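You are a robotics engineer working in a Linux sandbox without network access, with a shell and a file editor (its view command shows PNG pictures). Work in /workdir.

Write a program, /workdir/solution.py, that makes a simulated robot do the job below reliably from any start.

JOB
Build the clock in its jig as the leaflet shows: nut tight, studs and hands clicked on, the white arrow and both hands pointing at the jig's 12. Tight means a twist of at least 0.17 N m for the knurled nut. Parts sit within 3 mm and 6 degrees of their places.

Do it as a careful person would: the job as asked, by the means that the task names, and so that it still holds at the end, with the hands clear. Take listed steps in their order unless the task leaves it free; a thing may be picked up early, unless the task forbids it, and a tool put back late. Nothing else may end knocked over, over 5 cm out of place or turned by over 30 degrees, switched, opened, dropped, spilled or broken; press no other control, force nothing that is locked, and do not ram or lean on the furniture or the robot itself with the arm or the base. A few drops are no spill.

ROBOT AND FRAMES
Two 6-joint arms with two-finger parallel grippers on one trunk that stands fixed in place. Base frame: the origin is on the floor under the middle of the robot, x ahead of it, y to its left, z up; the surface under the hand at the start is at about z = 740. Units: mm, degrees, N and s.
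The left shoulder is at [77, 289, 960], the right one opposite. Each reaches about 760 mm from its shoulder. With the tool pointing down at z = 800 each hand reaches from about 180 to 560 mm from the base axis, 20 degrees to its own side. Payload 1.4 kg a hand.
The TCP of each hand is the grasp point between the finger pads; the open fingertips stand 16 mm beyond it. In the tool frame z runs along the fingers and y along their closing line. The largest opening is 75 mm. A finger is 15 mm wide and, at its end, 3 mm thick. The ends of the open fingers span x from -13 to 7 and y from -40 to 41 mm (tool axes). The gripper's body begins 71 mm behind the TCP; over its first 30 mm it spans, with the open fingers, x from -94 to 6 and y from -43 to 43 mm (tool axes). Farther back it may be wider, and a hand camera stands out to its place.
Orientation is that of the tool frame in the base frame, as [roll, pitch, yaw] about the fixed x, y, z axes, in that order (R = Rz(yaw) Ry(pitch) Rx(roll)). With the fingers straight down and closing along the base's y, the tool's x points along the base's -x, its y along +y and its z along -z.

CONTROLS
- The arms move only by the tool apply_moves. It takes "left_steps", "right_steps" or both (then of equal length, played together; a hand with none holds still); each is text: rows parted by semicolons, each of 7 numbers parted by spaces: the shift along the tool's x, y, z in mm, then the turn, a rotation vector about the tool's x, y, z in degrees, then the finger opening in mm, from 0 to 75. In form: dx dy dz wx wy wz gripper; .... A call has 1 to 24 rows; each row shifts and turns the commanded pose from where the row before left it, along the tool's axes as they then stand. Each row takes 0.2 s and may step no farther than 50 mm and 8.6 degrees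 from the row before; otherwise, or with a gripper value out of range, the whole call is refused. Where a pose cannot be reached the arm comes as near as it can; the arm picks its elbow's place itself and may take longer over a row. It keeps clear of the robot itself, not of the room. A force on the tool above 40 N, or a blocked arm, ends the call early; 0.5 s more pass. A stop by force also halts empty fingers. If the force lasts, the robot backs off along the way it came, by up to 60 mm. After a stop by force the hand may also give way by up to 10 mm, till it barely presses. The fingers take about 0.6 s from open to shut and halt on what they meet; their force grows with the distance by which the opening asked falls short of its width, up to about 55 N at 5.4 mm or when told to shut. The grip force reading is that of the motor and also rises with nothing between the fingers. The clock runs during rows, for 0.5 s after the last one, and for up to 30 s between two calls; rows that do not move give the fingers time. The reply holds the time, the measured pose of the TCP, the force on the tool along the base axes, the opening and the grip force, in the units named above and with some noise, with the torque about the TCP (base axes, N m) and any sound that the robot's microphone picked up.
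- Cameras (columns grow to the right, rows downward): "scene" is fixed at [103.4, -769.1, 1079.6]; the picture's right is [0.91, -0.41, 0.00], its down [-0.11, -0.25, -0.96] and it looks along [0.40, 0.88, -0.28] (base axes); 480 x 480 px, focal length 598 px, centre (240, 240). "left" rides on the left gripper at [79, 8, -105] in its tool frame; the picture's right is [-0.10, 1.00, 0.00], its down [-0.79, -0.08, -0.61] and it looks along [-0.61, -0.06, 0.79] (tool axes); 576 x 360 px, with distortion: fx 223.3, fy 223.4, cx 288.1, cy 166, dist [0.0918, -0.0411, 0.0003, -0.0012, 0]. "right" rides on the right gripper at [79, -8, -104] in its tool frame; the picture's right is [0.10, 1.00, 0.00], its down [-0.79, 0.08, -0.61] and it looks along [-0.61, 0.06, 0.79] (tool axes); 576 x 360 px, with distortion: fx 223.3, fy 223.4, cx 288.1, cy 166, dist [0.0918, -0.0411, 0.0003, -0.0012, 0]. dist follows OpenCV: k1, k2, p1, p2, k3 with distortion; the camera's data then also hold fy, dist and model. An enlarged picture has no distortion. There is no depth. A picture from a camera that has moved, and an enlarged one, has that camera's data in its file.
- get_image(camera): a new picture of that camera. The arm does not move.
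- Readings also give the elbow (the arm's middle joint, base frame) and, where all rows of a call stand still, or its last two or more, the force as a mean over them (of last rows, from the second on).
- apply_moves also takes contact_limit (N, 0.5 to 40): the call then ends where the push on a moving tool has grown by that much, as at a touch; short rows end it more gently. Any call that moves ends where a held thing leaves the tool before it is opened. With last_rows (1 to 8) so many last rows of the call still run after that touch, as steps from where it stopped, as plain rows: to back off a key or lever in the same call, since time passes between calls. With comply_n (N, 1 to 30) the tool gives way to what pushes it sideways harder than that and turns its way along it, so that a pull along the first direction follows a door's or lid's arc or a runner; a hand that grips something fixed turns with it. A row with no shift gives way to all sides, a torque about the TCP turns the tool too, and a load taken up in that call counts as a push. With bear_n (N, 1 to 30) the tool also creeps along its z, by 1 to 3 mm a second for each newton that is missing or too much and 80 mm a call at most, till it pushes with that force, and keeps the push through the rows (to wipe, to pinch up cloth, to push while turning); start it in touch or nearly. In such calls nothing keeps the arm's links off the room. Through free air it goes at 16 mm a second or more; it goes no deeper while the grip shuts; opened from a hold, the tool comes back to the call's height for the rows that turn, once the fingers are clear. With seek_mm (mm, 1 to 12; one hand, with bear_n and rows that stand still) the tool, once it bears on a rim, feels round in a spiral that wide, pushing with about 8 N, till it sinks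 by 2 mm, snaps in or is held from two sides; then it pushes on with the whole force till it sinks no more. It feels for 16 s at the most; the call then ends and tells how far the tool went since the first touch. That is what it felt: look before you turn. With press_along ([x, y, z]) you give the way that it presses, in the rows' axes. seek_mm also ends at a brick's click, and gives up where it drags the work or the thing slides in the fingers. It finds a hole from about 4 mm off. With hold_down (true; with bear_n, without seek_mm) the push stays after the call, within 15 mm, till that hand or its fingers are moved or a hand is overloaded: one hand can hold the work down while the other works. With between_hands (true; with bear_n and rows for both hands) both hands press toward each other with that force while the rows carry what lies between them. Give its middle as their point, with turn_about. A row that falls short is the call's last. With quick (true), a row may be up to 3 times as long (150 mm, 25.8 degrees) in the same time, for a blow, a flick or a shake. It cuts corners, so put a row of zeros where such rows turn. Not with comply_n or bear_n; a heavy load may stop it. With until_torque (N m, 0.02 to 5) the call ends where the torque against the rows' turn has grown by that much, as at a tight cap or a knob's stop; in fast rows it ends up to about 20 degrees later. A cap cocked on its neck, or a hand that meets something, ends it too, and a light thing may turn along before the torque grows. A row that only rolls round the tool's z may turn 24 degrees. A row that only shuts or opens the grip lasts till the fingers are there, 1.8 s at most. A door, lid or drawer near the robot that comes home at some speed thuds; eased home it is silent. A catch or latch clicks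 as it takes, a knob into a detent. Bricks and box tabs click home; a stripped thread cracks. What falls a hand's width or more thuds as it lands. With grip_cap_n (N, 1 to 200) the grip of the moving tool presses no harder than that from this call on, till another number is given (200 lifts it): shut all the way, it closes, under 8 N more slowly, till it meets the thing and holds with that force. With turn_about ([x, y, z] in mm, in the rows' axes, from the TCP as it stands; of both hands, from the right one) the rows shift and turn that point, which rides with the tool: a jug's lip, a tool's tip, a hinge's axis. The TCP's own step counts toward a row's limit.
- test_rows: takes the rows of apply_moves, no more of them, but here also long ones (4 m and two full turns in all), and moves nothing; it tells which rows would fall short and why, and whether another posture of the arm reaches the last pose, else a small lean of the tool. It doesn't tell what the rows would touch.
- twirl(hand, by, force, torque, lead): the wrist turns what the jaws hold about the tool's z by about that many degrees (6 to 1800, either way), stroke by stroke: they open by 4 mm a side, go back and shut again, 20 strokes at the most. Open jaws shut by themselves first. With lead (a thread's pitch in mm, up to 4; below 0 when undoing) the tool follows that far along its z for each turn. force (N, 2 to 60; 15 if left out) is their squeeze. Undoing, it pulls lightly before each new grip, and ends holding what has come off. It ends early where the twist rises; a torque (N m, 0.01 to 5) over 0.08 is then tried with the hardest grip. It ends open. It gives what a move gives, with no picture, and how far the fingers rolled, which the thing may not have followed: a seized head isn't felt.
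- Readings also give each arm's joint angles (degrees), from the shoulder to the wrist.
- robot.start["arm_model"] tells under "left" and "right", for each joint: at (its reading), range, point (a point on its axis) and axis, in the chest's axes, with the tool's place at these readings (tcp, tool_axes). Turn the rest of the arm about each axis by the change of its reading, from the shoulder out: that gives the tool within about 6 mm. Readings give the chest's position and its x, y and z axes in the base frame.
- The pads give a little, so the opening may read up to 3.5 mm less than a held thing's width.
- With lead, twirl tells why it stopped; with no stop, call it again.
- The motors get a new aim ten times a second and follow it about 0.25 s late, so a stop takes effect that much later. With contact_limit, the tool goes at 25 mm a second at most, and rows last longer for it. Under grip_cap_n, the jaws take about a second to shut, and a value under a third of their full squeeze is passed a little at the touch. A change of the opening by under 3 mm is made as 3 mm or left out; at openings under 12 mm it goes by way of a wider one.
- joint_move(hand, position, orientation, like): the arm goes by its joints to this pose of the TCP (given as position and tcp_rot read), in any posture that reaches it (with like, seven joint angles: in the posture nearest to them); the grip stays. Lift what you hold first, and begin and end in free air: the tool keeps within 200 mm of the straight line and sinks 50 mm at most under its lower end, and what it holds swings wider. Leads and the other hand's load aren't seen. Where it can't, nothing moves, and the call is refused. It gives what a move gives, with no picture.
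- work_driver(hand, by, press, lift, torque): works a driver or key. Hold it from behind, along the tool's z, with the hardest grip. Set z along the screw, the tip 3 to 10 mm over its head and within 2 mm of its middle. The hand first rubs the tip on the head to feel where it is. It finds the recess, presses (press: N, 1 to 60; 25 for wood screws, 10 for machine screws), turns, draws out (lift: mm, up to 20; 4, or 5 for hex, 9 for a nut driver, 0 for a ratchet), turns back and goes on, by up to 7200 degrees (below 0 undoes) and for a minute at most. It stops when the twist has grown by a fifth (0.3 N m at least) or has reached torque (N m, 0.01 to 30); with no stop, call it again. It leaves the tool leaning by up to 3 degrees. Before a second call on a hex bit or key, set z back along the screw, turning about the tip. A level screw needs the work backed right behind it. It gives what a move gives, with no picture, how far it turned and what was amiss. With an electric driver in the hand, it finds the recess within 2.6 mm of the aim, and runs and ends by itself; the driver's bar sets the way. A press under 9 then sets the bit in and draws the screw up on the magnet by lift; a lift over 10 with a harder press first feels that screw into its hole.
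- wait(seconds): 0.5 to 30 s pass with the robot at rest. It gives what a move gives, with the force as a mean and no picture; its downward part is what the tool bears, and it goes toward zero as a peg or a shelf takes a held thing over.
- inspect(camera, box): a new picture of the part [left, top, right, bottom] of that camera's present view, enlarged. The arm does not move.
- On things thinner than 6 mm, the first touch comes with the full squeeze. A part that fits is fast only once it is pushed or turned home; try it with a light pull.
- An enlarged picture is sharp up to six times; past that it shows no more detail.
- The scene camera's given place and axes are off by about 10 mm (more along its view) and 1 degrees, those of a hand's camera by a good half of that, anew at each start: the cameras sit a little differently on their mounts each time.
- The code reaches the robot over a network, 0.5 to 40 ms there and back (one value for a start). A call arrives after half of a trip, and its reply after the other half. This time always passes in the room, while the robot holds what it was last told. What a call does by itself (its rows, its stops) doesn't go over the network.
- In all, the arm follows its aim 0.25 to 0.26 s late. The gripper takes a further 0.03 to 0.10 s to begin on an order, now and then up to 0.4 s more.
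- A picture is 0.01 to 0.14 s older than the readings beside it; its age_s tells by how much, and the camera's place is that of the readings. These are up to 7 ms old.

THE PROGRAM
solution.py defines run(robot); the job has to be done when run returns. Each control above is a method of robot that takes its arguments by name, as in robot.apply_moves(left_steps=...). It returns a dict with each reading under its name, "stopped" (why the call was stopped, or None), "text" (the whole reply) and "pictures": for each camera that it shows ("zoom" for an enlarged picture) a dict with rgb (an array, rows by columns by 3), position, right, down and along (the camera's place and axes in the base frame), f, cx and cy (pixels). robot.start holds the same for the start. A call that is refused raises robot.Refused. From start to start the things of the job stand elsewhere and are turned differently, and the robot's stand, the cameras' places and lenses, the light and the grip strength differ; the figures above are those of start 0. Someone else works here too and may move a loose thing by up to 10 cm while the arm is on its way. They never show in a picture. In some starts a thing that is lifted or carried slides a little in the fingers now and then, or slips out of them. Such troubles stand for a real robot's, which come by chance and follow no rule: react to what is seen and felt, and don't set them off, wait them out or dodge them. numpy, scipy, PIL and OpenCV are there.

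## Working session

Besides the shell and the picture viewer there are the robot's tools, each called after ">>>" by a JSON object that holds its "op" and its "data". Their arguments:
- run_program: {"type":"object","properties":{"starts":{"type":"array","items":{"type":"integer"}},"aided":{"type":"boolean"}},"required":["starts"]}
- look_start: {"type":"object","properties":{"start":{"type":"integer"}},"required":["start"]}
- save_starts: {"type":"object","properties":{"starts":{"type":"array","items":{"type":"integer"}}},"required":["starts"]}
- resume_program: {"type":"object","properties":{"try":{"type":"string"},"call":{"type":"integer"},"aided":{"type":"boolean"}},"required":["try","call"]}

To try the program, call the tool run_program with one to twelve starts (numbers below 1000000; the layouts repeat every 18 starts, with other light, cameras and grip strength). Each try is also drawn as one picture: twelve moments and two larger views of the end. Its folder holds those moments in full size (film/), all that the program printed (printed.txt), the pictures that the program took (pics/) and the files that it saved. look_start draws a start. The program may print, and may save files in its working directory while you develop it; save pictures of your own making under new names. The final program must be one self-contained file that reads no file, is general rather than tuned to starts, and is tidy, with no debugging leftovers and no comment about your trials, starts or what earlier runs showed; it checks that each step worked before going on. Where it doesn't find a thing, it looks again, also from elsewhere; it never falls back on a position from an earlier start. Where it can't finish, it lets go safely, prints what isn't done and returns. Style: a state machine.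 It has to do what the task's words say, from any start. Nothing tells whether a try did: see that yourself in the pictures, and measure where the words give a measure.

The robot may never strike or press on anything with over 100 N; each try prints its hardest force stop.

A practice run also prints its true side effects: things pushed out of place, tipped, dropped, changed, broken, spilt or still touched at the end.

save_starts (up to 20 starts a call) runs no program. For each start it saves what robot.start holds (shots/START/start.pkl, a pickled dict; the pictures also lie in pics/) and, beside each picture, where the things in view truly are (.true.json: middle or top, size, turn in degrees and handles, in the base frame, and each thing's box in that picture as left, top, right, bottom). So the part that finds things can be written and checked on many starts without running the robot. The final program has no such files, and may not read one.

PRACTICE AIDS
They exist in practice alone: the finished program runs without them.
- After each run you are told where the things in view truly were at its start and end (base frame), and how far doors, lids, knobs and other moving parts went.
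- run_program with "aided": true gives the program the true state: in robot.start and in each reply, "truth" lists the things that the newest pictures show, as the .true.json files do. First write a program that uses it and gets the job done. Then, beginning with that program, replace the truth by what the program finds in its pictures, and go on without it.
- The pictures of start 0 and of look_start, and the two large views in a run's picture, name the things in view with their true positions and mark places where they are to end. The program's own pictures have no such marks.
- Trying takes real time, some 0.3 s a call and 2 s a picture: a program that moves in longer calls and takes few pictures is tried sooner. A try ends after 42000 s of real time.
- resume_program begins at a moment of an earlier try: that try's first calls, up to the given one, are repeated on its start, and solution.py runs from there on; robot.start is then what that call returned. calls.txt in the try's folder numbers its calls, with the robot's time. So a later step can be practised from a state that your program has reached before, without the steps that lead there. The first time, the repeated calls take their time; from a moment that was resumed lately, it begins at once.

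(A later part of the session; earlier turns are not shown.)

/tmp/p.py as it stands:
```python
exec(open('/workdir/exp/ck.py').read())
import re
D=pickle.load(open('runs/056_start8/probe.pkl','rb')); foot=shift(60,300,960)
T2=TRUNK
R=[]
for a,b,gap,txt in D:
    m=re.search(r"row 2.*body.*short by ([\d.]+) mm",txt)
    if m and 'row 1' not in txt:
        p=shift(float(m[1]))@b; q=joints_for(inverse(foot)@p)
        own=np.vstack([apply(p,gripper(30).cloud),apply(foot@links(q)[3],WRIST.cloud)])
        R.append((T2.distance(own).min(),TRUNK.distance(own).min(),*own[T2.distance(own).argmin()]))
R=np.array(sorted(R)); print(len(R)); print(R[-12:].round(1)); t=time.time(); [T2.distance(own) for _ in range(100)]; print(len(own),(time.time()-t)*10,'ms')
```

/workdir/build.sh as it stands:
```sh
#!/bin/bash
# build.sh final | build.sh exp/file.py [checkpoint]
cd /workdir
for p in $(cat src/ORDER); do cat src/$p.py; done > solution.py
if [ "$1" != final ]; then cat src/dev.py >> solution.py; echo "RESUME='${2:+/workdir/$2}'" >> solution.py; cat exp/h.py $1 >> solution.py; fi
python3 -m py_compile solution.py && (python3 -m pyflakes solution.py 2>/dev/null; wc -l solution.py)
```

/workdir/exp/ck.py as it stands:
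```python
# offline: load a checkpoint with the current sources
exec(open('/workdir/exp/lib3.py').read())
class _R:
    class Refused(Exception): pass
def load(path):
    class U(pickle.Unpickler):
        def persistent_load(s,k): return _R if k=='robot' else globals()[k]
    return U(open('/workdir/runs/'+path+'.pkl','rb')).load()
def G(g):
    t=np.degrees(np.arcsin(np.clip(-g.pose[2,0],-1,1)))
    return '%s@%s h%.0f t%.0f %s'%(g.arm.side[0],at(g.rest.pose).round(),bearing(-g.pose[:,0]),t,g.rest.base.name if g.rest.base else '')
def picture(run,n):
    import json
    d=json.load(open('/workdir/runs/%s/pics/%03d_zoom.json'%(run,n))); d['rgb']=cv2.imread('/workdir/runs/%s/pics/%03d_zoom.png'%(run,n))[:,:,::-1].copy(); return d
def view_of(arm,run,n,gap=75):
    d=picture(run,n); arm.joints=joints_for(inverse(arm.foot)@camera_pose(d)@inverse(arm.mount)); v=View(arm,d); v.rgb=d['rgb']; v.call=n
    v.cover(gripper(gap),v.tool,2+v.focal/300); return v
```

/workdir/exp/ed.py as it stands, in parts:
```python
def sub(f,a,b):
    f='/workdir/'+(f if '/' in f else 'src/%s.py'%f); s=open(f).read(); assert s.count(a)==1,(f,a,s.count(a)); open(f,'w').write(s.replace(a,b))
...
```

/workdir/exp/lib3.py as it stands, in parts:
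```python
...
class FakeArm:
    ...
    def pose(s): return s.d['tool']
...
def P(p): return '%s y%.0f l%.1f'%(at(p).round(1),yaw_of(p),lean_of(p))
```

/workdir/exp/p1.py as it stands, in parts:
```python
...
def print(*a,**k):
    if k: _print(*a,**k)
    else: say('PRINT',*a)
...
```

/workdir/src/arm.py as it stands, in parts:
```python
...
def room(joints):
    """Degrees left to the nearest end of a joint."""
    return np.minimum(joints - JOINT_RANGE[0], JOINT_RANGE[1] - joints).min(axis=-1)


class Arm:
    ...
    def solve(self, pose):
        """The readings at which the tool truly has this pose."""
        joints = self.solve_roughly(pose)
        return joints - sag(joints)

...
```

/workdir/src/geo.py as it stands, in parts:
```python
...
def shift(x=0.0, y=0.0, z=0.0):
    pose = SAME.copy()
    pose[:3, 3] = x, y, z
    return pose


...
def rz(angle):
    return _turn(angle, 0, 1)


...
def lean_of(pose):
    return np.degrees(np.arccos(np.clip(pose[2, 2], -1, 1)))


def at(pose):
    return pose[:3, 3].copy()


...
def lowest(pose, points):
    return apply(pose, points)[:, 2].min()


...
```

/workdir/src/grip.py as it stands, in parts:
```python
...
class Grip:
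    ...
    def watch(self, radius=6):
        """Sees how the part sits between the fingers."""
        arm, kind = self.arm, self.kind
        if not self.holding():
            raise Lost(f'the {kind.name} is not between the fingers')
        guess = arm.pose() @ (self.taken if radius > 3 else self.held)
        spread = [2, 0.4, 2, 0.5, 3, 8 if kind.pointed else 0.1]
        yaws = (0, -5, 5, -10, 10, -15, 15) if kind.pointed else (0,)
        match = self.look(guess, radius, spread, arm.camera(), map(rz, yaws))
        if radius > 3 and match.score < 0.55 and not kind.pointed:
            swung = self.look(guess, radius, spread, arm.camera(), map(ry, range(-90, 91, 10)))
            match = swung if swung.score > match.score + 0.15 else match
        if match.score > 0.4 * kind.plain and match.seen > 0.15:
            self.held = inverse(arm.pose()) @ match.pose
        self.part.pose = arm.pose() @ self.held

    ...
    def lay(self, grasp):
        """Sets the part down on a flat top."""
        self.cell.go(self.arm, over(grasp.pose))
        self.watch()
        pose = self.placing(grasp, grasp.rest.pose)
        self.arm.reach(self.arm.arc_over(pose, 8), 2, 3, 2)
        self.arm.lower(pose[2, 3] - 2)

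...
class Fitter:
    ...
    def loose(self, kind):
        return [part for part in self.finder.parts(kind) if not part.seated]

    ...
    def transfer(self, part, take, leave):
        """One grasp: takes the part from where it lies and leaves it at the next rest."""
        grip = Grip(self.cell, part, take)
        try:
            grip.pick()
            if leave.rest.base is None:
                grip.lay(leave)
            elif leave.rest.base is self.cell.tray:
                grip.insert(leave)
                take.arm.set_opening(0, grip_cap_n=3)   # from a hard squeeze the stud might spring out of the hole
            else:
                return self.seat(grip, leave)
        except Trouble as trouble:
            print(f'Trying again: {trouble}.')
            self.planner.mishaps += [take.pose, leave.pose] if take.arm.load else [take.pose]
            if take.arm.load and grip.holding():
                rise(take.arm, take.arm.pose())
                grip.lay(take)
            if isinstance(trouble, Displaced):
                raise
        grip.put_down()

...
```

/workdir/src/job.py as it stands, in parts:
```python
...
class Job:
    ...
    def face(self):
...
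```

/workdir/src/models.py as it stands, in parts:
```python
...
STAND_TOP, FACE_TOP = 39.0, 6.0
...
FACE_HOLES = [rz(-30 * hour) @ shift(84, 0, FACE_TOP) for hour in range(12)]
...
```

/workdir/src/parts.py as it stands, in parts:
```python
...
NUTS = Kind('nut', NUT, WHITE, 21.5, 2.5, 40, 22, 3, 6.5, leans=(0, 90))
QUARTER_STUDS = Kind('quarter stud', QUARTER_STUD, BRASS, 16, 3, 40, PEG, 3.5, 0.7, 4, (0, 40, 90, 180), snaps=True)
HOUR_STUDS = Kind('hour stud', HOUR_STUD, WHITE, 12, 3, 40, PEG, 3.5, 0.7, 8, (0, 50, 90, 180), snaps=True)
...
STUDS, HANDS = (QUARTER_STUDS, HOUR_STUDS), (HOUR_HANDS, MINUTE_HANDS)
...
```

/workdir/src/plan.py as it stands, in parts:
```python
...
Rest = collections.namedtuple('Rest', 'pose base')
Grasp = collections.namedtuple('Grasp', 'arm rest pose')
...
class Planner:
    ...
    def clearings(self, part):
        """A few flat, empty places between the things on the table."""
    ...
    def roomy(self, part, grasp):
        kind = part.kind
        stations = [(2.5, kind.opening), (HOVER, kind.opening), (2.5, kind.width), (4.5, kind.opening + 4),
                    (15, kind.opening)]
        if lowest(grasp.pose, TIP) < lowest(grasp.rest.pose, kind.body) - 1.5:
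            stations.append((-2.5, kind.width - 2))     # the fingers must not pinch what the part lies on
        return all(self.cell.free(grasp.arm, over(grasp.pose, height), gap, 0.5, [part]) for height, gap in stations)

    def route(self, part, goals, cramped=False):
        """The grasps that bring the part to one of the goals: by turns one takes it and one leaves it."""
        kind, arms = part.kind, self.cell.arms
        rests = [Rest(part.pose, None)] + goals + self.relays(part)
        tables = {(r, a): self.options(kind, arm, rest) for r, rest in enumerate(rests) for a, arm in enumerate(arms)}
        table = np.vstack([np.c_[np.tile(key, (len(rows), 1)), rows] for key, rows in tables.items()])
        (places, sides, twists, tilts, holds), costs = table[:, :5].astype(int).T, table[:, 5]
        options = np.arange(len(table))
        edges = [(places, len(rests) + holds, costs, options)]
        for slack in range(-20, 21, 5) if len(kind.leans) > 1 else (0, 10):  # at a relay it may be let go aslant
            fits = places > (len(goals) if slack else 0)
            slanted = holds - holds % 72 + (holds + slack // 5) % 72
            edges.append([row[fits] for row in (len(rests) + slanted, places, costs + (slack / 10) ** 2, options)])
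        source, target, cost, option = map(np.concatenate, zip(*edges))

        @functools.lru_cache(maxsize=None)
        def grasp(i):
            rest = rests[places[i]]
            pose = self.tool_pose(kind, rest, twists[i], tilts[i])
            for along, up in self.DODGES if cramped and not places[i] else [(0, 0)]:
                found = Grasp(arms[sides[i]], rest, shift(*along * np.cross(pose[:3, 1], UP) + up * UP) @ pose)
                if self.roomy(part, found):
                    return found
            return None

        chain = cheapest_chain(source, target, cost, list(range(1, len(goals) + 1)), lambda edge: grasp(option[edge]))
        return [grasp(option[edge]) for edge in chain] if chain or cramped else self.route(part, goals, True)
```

View /workdir/view/a.png

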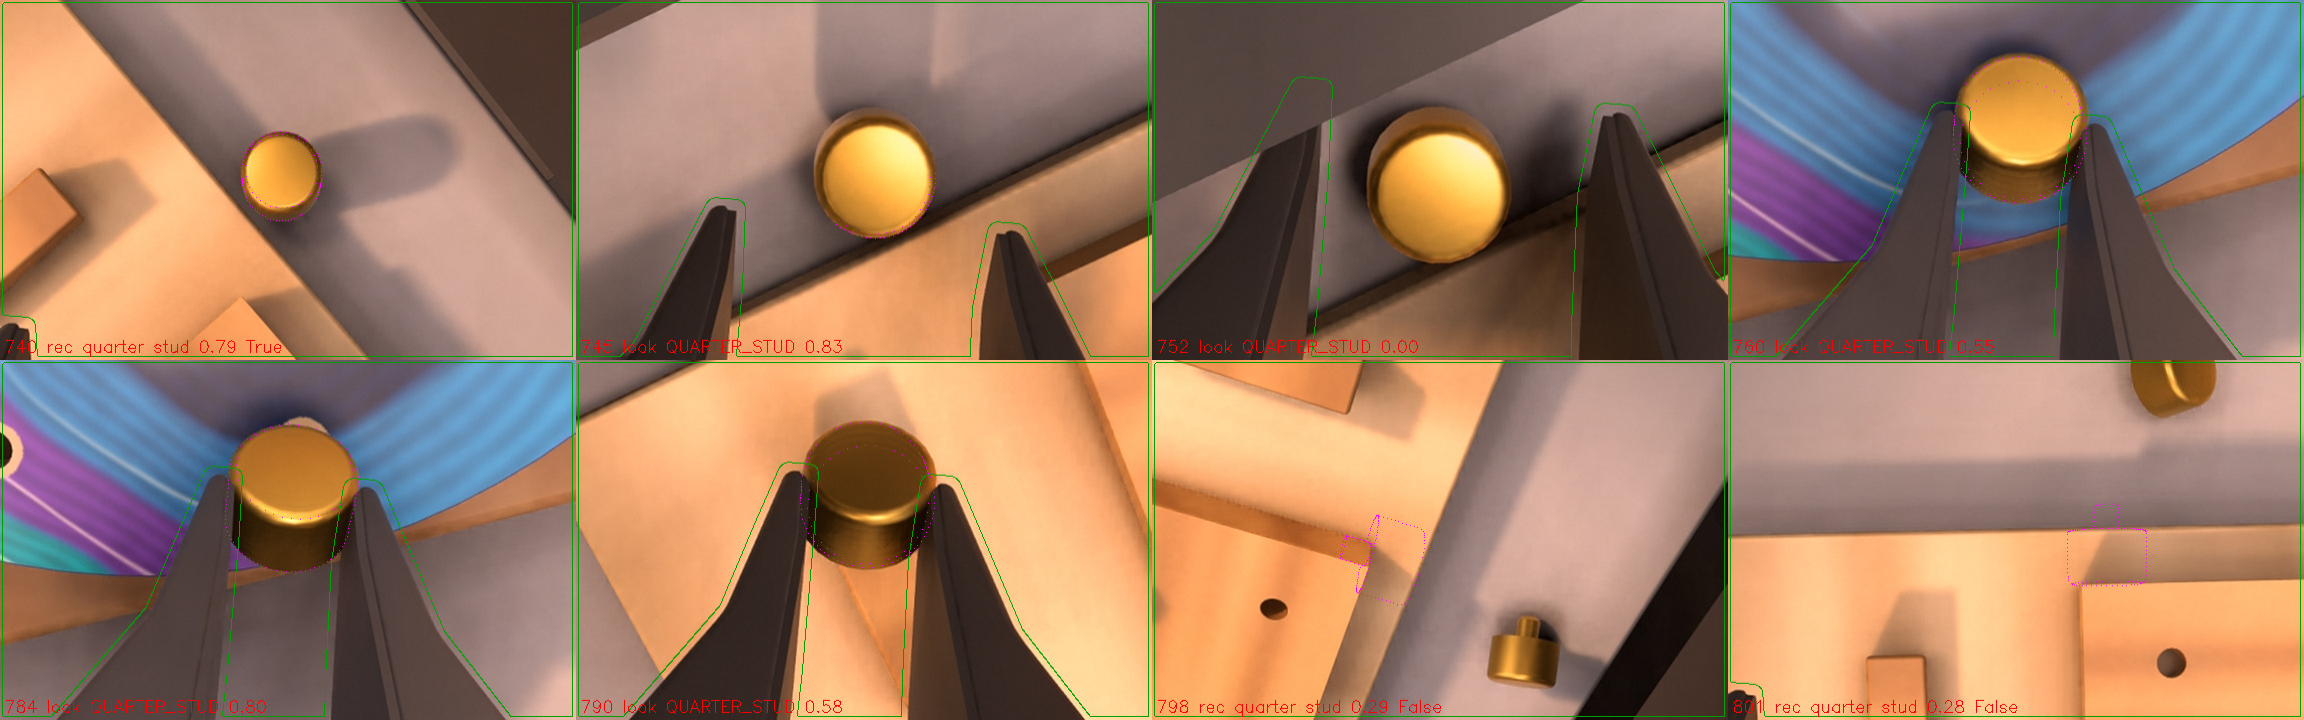

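```bash
cd /workdir && cat exp/ed.py && cat exp/p1.py && cat > /tmp/e1.py <<'EOF'
exec(open('/workdir/exp/ed.py').read())
sub('plan', '''    def route(self, part, goals, cramped=False):''', '''    def refuge(self, part, grasp):
        """Where this grasp leaves a part after a mishap: at a clearing if it can roll, else where it was taken."""
        foot = np.array([*at(grasp.rest.pose)[:2], lowest(grasp.rest.pose, part.shape.corners)])
        spots = self.clearings(part) if len(part.kind.leans) > 1 else []
        for spot, yaw in itertools.product(spots, sorted(range(-90, 91, 30), key=abs)):
            moved = shift(*spot) @ rz(yaw) @ shift(*-foot)
            found = Grasp(grasp.arm, Rest(moved @ grasp.rest.pose, None), moved @ grasp.pose)
            if room(grasp.arm.solve(found.pose)) > 8 and self.roomy(part, found):
                return found
        return grasp

    def route(self, part, goals, cramped=False):''')
sub('grip', "grip.lay(take)", "grip.lay(self.planner.refuge(part, take))")
sub('grip', "match.score < 0.55 and not kind.pointed", "match.score < 0.66 and not kind.pointed")
EOF
python3 /tmp/e1.py; grep -n "refuge\|0.66" src/*.py
```

```text
def sub(f,a,b):
    f='/workdir/'+(f if '/' in f else 'src/%s.py'%f); s=open(f).read(); assert s.count(a)==1,(f,a,s.count(a)); open(f,'w').write(s.replace(a,b))
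def between(f,a,z,b):
    f='/workdir/'+(f if '/' in f else 'src/%s.py'%f); s=open(f).read(); assert s.count(a)==1,(f,a,s.count(a)); i=s.index(a); j=s.index(z,i+len(a)) if z else len(s); open(f,'w').write(s[:i]+b+s[j:])

# ---- dev driver: logs and checkpoints
def _wrap(owner,name,before=None,after=None):
    f=getattr(owner,name) if owner else globals()[name]
    def g(*a,**k):
        if before: before(*a,**k)
        r=f(*a,**k)
        if after: after(r,*a,**k)
        return r
    if owner: setattr(owner,name,g)
    else: globals()[name]=g
def P(p): return '%s y%.0f l%.1f'%(at(p).round(1),yaw_of(p),lean_of(p))
def G(g):
    t=np.degrees(np.arcsin(np.clip(-g.pose[2,0],-1,1)))
    return '%s@%s h%.0f t%.0f %s'%(g.arm.side[0],at(g.rest.pose).round(),bearing(-g.pose[:,0]),t,g.rest.base.name if g.rest.base else '')
_print=print
def print(*a,**k):
    if k: _print(*a,**k)
    else: say('PRINT',*a)
def st(arm,tag,goal=None):
    say('  ',tag,arm.side[0],(apply(arm.pose(),TIP[0])-apply(goal,TIP[0])).round(1) if goal is not None else at(arm.pose()).round(1),'F',arm.force,'gap %.1f'%arm.gap)
_wrap(Planner,'route',after=lambda r,s,part,goals,*c: say('plan',*c,part.name,at(part.pose).round(1),'y%.0f l%.0f'%part.kind.stance(part.pose),' > '.join(G(g) for g in r)))
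_wrap(Fitter,'transfer',before=lambda s,part,a,b: say('LEG',part.name,'l%.0f'%lean_of(part.pose),G(a),'>',G(b)))
_wrap(Arm,'reach',after=lambda r,s,pose,*a,**k: st(s,'reach',pose))
_wrap(Grip,'placing',after=lambda r,s,*a: setattr(Dev,'goal',r))
_wrap(Arm,'lower',after=lambda r,s,z: st(s,'LOWER %.1f'%(s.pose()[2,3]-z),Dev.goal if s.load else None))
_wrap(Grip,'work_in',after=lambda r,s,g: st(s.arm,'WORKED %s %.1f'%(s.kind.name,r),g))
_wrap(Arm,'stir',after=lambda r,s,pose,*a,**k: st(s,'stir',pose))
_wrap(Arm,'set_opening',after=lambda r,s,*a,**k: st(s,'opening %.0f'%s.opening))
_wrap(Arm,'settle',after=lambda r,s,pose,force=(0,0,0),*a,**k: sys._getframe(2).f_code.co_name in('work_in','press','pick','lay','thread','nudge_face') and st(s,'settle %s %s'%(sys._getframe(2).f_code.co_name,np.round(force,1)),pose))
_wrap(Grip,'watch',after=lambda r,s,*a: say('   held vs plan',(at(s.held)-at(s.planned)).round(1),to_step(s.held@inverse(s.planned))[3:].round(1)))
def _rf(r,*a,**k):
    f=sys._getframe(2)
_wrap(Grip,'seen_against',after=lambda e,s,*a: say('   SEEN',np.r_[apply(e,s.kind.foot)[:2],e[2,3]].round(1),'y%.1f'%yaw_of(e) if s.kind.pointed else ''))
_wrap(Grip,'touch_off',after=lambda r,s,g,goal,place: say('   TOUCH',(at(r)-at(place)).round(1)))
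_wrap(Grip,'feel_in',after=lambda r,s,*a: say('   FELT',s.kind.name,r))
_wrap(Grip,'play',after=lambda r,s,*a: say('   play',at(r).round(1)))
_wrap(NutDriver,'turn',after=lambda r,s,p,**k: say('   TURN',len(p),r,s.arm.torque[2]))
_wrap(Job,'face_in_jig',after=lambda r,s: say('   INJIG',r.round(1)))
_wrap(Fitter,'misfit',after=lambda r,s,arm,part,*a: say('MISFIT',part.name,r))
_wrap(Fitter,'install',before=lambda s,kind,*a: save(Dev.job,'install '+kind.name))
_cred=Finder.credible
def _c(view,kind,m,seen):
    r=_cred(view,kind,m,seen)
    if r or seen<.5:
        say('   recognise',kind.name,bool(r),'%.2f/%.2f/%.2f'%(m.score,m.weakest,m.seen),P(m.pose)); overlay(view,[(kind.shape,m.pose)],'rec %s %.2f %s'%(kind.name,m.score,bool(r)),'rec')
        with open('views.pkl','ab') as f: pickle.dump(('recognise',_names()[id(kind.shape)],m.pose,m.score,[pack(view)]),f)
    return r
Finder.credible=staticmethod(_c)
SKIP=open('/workdir/exp/SKIP').read().split()
for _s in list(State)[:-1]:
    def _b(job,_s=_s):
        save(job,'STATE '+_s.name)
        if _s.name==STOP: raise KeyboardInterrupt
    if _s.name in SKIP: setattr(Job,_s.name.lower(),lambda job:None)
    _wrap(Job,_s.name.lower(),before=_b)
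STOP=open('/workdir/exp/STOP').read().strip()
Job.TRIES=3
def run(robot):
    spy=Spy(robot)
    if RESUME:
        Dev.job=restore(RESUME)
        for a in Dev.job.cell.arms: a.offsets=getattr(a,'offsets',0.01*np.eye(6,7))
    else: Dev.job=Job(spy)
    try: Dev.job.run()
    except KeyboardInterrupt: say('stopped for development')
    except Exception: say(traceback.format_exc()); _print(traceback.format_exc()[-200:])
    say('END real %.0f cpu %.0f'%(time.time()-Dev.t0,time.process_time()))
src/grip.py:43:        if radius > 3 and match.score < 0.66 and not kind.pointed:
src/grip.py:355:                grip.lay(self.planner.refuge(part, take))
src/plan.py:138:    def refuge(self, part, grasp):
```

```bash
cd /workdir && cat exp/lib3.py | head -30; cat > exp/t2.py <<'EOF'
exec(open('/workdir/exp/ck.py').read())
import time,re
for f in sorted(glob.glob('/workdir/runs/085_start*/log.txt')):
    run=f.split('/')[-2]
    cks=[l.split()[0] for l in open(f) if '== checkpoint install' in l and ('stud' in l or 'nut' in l)]
    for ck in cks[:12:3]:
        job=load(f'{run}/ck_{ck}'); cell=job.cell; P=job.fitter.planner
        kind=NUTS if NUTS not in job.seated else QUARTER_STUDS if sum(h in job.seated for h in (0,3,6,9))<4 else HOUR_STUDS
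        for part in job.fitter.loose(kind)[:2]:
            goals=[Rest(cell.face.pose@FACE_HOLES[h],cell.face) for h in range(12) if h not in job.seated and (h%3>0)==(part.kind is HOUR_STUDS)] if kind in STUDS else [Rest(cell.face.pose@shift(z=FACE_TOP+8),cell.face)]
            r=P.route(part,goals)
            if not r: print(run,ck,'no route'); continue
            t=time.time(); g=P.refuge(part,r[0])
            print(run,ck,kind.name,'l%.0f'%lean_of(part.pose),G(r[0]),'->','SAME' if g is r[0] else G(g),'%.1fs'%(time.time()-t))
EOF
timeout 550 python3 exp/t2.py
```

```text
import os,sys,pickle,glob,time
os.environ['OPENBLAS_NUM_THREADS']='1'
exec(''.join(open('/workdir/src/%s.py'%p).read() for p in open('/workdir/src/ORDER').read().split()))
np.set_printoptions(precision=2,suppress=True,linewidth=200)
class FakeArm:
    def __init__(s,d): s.d=d; s.joints=d['joints']; s.side=d['side']; s.gap=d['gap']
    def camera(s): return s.d['eye']
    def pose(s): return s.d['tool']
def unpack(d):
    rgb=cv2.imdecode(d['rgb'],1); v=View(FakeArm(d),dict(rgb=rgb,f=d['focal'],cx=d['centre'][0]+.5,cy=d['centre'][1]+.5)); v.clear=cv2.imdecode(d['clear'],0); v.rgb=rgb; v.call=d['call']; return v
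def seen(run):
    out={}
    with open('/workdir/runs/%s/views.pkl'%run,'rb') as f:
        while True:
            try: who,n,pose,score,vs=pickle.load(f)
            except EOFError: return out
            out[vs[0]['call']]=(who,n,pose,score,vs[0])
def draw(v,items,text=''):
    im=v.rgb[:,:,::-1].copy()
    for (sh,T),col in zip(items,itertools.cycle([(255,0,255),(0,0,255),(0,255,0)])):
        im[v.index(v.project(v.outline(sh,T)[0]))]=col
    cv2.putText(im,'%d %s'%(v.call,text),(4,350),0,.55,(0,0,255),1); return im
def crop(v,sh,T,text='',half=70,k=3):
    c=v.project(apply(T,sh.middle)); half=int(sh.radius*1.3*v.scale(at(T))); k=150/half
    M=np.array([[k,0,150-k*c[0]],[0,k,150-k*c[1]]]); im=cv2.warpAffine(v.rgb[:,:,::-1].copy(),M,(300,300),flags=cv2.INTER_CUBIC)
    for p in v.project(v.outline(sh,T)[0])@M[:,:2].T+M[:,2]: cv2.circle(im,tuple(int(x) for x in p.round()),1,(255,0,255),-1)
    cv2.putText(im,'%d %s'%(v.call,text),(4,292),0,.45,(0,0,255),1); return im
def sheet(ims,cols=5):
    ims=ims+[ims[0]*0]*(-len(ims)%cols); cv2.imwrite('/workdir/view/a.png',np.vstack([np.hstack(ims[i:i+cols]) for i in range(0,len(ims),cols)]))
def P(p): return '%s y%.0f l%.1f'%(at(p).round(1),yaw_of(p),lean_of(p))
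085_start111 882 nut l0 r@[ 558. -229.  749.] h11 t10  -> r@[350.   0. 740.] h11 t10  0.1s
085_start111 1271 quarter stud l0 l@[ 365. -204.  757.] h-60 t30  -> l@[350.   0. 745.] h-60 t30  0.1s
085_start111 1271 quarter stud l0 l@[ 267. -131.  745.] h-62 t10  -> l@[350.   0. 745.] h-62 t10  0.1s
085_start111 1379 hour stud l90 l@[ 464. -215.  755.] h-44 t45  -> l@[350.   0. 746.] h-44 t45  0.2s
085_start111 1379 hour stud l90 r@[ 436. -258.  755.] h23 t10  -> r@[350.   0. 746.] h23 t10  0.2s
085_start111 1518 hour stud l90 l@[ 464. -215.  755.] h-44 t45  -> l@[350.   0. 746.] h-44 t45  0.2s
085_start111 1518 hour stud l90 r@[ 436. -258.  755.] h23 t10  -> r@[350.   0. 746.] h23 t10  0.1s
085_start123 496 nut l0 l@[470. -16. 749.] h-31 t15  -> l@[410.  60. 749.] h-31 t15  0.1s
085_start123 746 quarter stud l0 l@[271. -44. 757.] h-60 t10  -> l@[410.  45. 754.] h-60 t10  0.2s
085_start123 746 quarter stud l0 l@[318.  -2. 757.] h-40 t10  -> l@[410.  45. 754.] h-40 t10  0.1s
085_start123 838 hour stud l90 r@[383. -43. 755.] h1 t10  -> r@[410.  45. 755.] h1 t10  0.2s
085_start123 838 hour stud l90 r@[412.  -9. 756.] h-8 t10  -> r@[410.  15. 755.] h-8 t10  0.1s
085_start123 1085 hour stud l90 r@[383. -43. 755.] h1 t10  -> r@[410.  45. 755.] h1 t10  0.2s
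085_start123 1085 hour stud l90 r@[412.  -9. 756.] h-8 t10  -> r@[410.  15. 755.] h-8 t10  0.1s
085_start124 548 nut l0 r@[ 581. -203.  749.] h8 t25  -> r@[350.  15. 740.] h8 t25  0.2s
085_start124 785 quarter stud l0 l@[ 270. -228.  745.] h-70 t25  -> l@[350.  15. 745.] h-70 t25  0.1s
085_start124 785 quarter stud l0 l@[ 371. -205.  757.] h-60 t30  -> l@[350.  15. 745.] h-60 t30  0.2s
085_start124 883 hour stud l0 r@[ 417. -249.  757.] h-0 t10  -> r@[350.  15. 745.] h-0 t10  0.1s
085_start124 883 hour stud l90 r@[442. -84. 755.] h40 t45  -> r@[350.  15. 746.] h40 t45  0.1s
085_start124 988 hour stud l90 r@[442. -84. 755.] h40 t45  -> r@[350.  15. 746.] h40 t45  0.2s
085_start124 988 hour stud l90 r@[ 283. -122.  745.] h5 t-5  -> r@[350.  15. 746.] h95 t-5  0.2s
085_start125 556 nut l0 r@[631. -94. 748.] h18 t35  -> r@[365.  45. 740.] h18 t35  0.1s
085_start125 892 quarter stud l90 r@[ 330. -156.  747.] h6 t15  -> r@[365.  45. 748.] h6 t15  0.1s
085_start125 892 quarter stud l0 l@[307. -42. 745.] h-50 t15  -> l@[365.  45. 745.] h-50 t15  0.1s
085_start125 1062 hour stud l180 r@[ 484. -151.  759.] h0 t50  -> r@[500. -15. 759.] h-30 t50  0.2s
085_start125 1062 hour stud l90 r@[477.  57. 745.] h60 t40  -> r@[365.  45. 746.] h60 t40  0.1s
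085_start125 1160 hour stud l180 r@[ 484. -151.  759.] h0 t50  -> r@[500. -15. 759.] h-30 t50  0.2s
085_start125 1160 hour stud l90 r@[477.  57. 745.] h60 t40  -> r@[365.  45. 746.] h60 t40  0.1s
085_start126 574 nut l0 r@[ 585. -168.  749.] h15 t20  -> r@[350.  45. 740.] h15 t20  0.1s
085_start126 828 quarter stud l90 r@[ 262. -216.  747.] h-90 t0  -> r@[350.  30. 748.] h-60 t0  0.2s
085_start126 828 quarter stud l90 r@[281. -69. 747.] h0 t-5  -> r@[350.  30. 748.] h0 t-5  0.2s
085_start126 1034 hour stud l90 r@[ 451. -187.  755.] h-6 t50  -> r@[455. -90. 755.] h-36 t50  0.2s
085_start126 1034 hour stud l90 r@[393.  12. 746.] h157 t-10  -> r@[365.  15. 746.] h157 t-10  0.2s
085_start126 1145 hour stud l90 l@[ 451. -187.  755.] h-6 t50  -> l@[455. -90. 755.] h-36 t50  0.2s
085_start126 1145 hour stud l90 r@[393.  12. 746.] h157 t-10  -> r@[365.  15. 746.] h157 t-10  0.2s
085_start127 392 nut l0 l@[489. -63. 749.] h-29 t25  -> l@[395.  30. 749.] h-29 t25  0.2s
085_start127 613 quarter stud l0 l@[220.  32. 745.] h-81 t5  -> l@[395.  15. 754.] h-81 t5  0.2s
085_start127 613 quarter stud l0 l@[301. -51. 757.] h-50 t10  -> l@[395.  15. 754.] h-50 t10  0.1s
085_start127 717 hour stud l0 l@[342. -98. 757.] h-50 t10  -> l@[395.  15. 754.] h-50 t10  0.2s
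085_start127 717 hour stud l90 l@[374. -76. 756.] h-3 t10  -> l@[395.  15. 755.] h-3 t10  0.1s
085_start127 811 hour stud l0 l@[342. -98. 757.] h-50 t10  -> l@[395.  15. 754.] h-50 t10  0.2s
085_start127 811 hour stud l90 l@[374. -76. 756.] h-3 t10  -> l@[395.  15. 755.] h-3 t10  0.2s
085_start128 732 nut l0 r@[ 619. -134.  749.] h20 t25  -> r@[440.  30. 740.] h20 t25  0.2s
085_start128 1015 quarter stud l0 l@[ 462. -129.  757.] h-50 t30  -> l@[425.  30. 745.] h-50 t30  0.1s
085_start128 1015 quarter stud l90 r@[ 378. -187.  748.] h4 t45  -> r@[425.  30. 748.] h4 t45  0.1s
085_start128 1217 hour stud l90 r@[ 542. -123.  755.] h-31 t10  -> r@[425.  30. 746.] h-31 t10  0.2s
085_start128 1217 hour stud l90 l@[581.  45. 746.] h-1 t30  -> l@[425.  30. 746.] h-1 t30  0.1s
085_start128 1356 hour stud l90 r@[ 542. -123.  755.] h-31 t10  -> r@[425.  30. 746.] h-31 t10  0.1s
085_start128 1356 hour stud l90 r@[380. -93. 746.] h1 t45  -> r@[425.  30. 746.] h1 t45  0.2s
085_start129 629 nut l0 r@[ 558. -233.  749.] h11 t35  -> r@[350.   0. 740.] h11 t35  0.1s
085_start129 859 quarter stud l0 r@[ 364. -205.  757.] h20 t25  -> r@[350.   0. 745.] h20 t25  0.1s
085_start129 859 quarter stud l0 r@[ 264. -259.  745.] h70 t25  -> r@[350.   0. 745.] h70 t25  0.1s
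085_start129 955 hour stud l90 r@[ 436. -260.  754.] h24 t10  -> r@[350.   0. 746.] h24 t10  0.2s
085_start129 955 hour stud l90 l@[ 464. -217.  756.] h-42 t45  -> l@[350.   0. 746.] h-42 t45  0.1s
085_start129 1092 hour stud l90 r@[ 436. -260.  754.] h24 t10  -> r@[350.   0. 746.] h24 t10  0.2s
085_start129 1092 hour stud l90 l@[ 464. -217.  756.] h-42 t45  -> l@[350.   0. 746.] h-42 t45  0.1s
085_start130 498 nut l0 l@[ 466. -126.  749.] h-47 t30  -> l@[410.  45. 740.] h-47 t30  0.2s
085_start130 706 quarter stud l0 l@[385. -84. 754.] h-50 t10  -> l@[410.  45. 745.] h-50 t10  0.2s
085_start130 706 quarter stud l0 l@[ 265. -157.  757.] h-70 t10  -> l@[410.  45. 745.] h-70 t10  0.2s
085_start130 808 hour stud l90 r@[ 398. -140.  755.] h-17 t45  -> r@[410.  45. 746.] h-17 t45  0.2s
085_start130 808 hour stud l0 l@[ 354. -157.  757.] h-60 t20  -> l@[410.  45. 745.] h-60 t20  0.2s
085_start130 978 hour stud l90 r@[ 398. -140.  755.] h-17 t45  -> r@[410.  45. 746.] h-17 t45  0.2s
085_start130 978 hour stud l90 r@[356.  42. 746.] h93 t40  -> r@[365.  45. 746.] h93 t40  0.2s
085_start131 468 nut l0 r@[ 610. -121.  749.] h21 t25  -> r@[410.  45. 740.] h21 t25  0.1s
085_start131 1160 quarter stud l0 l@[ 366. -168.  745.] h-50 t25  -> l@[410.  45. 745.] h-50 t25  0.1s
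085_start131 1160 quarter stud l180 l@[359. -27. 750.] h-40 t45  -> l@[410.  45. 750.] h-40 t45  0.1s
085_start131 1518 hour stud l90 l@[ 535. -123.  755.] h-71 t45  -> l@[410.  45. 746.] h-71 t45  0.1s
085_start131 1518 hour stud l0 l@[ 453. -153.  757.] h-50 t30  -> l@[410.  45. 745.] h-50 t30  0.1s
085_start131 1717 hour stud l90 l@[ 535. -123.  755.] h-71 t45  -> l@[410.  45. 746.] h-71 t45  0.1s
085_start131 1717 hour stud l90 r@[351. -64. 746.] h89 t45  -> r@[410.  45. 746.] h59 t45  0.1s
085_start137 509 nut l0 r@[ 407. -141.  749.] h23 t25  -> r@[365.  15. 740.] h23 t25  0.2s
085_start137 735 quarter stud l0 r@[ 185. -249.  745.] h-28 t-20  -> r@[365.  15. 745.] h-28 t-20  0.2s
085_start137 735 quarter stud l15 r@[187. -53. 745.] h-49 t-25  -> r@[365.  15. 746.] h-49 t-25  0.2s
085_start137 2064 no route
085_start139 495 nut l0 l@[ 430. -145.  749.] h-51 t25  -> l@[380.  15. 740.] h-51 t25  0.2s
085_start139 901 quarter stud l0 r@[ 170. -234.  745.] h-9 t-25  -> r@[365.  30. 745.] h-39 t-25  0.2s
085_start139 901 quarter stud l0 l@[ 269. -163.  757.] h-61 t10  -> l@[365.  30. 745.] h-61 t10  0.2s
085_start139 1063 hour stud l90 r@[ 361. -163.  755.] h-16 t10  -> r@[365.  30. 746.] h-16 t10  0.2s
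085_start139 1063 hour stud l90 r@[320.  -1. 746.] h66 t40  -> r@[365.  15. 746.] h66 t40  0.2s
085_start139 1171 hour stud l90 r@[ 361. -163.  755.] h-16 t10  -> r@[365.  30. 746.] h-16 t10  0.2s
085_start139 1171 hour stud l90 r@[320.  -1. 746.] h66 t40  -> r@[365.  15. 746.] h66 t40  0.2s
```

```bash
cd /workdir && cat > /tmp/e1.py <<'EOF'
exec(open('/workdir/exp/ed.py').read())
sub('grip', "grip.lay(self.planner.refuge(part, take))", "grip.lay(take if isinstance(trouble, Displaced) else self.planner.refuge(part, take))")
EOF
python3 /tmp/e1.py; sed -i 's/^Job.TRIES=3/Job.TRIES=4/' exp/p1.py; cat exp/STOP exp/SKIP; ./build.sh final; cp solution.py old/solution_final_086pre.py; ./build.sh exp/p1.py
```

```text
NONE
2408 solution.py
2551 solution.py
```

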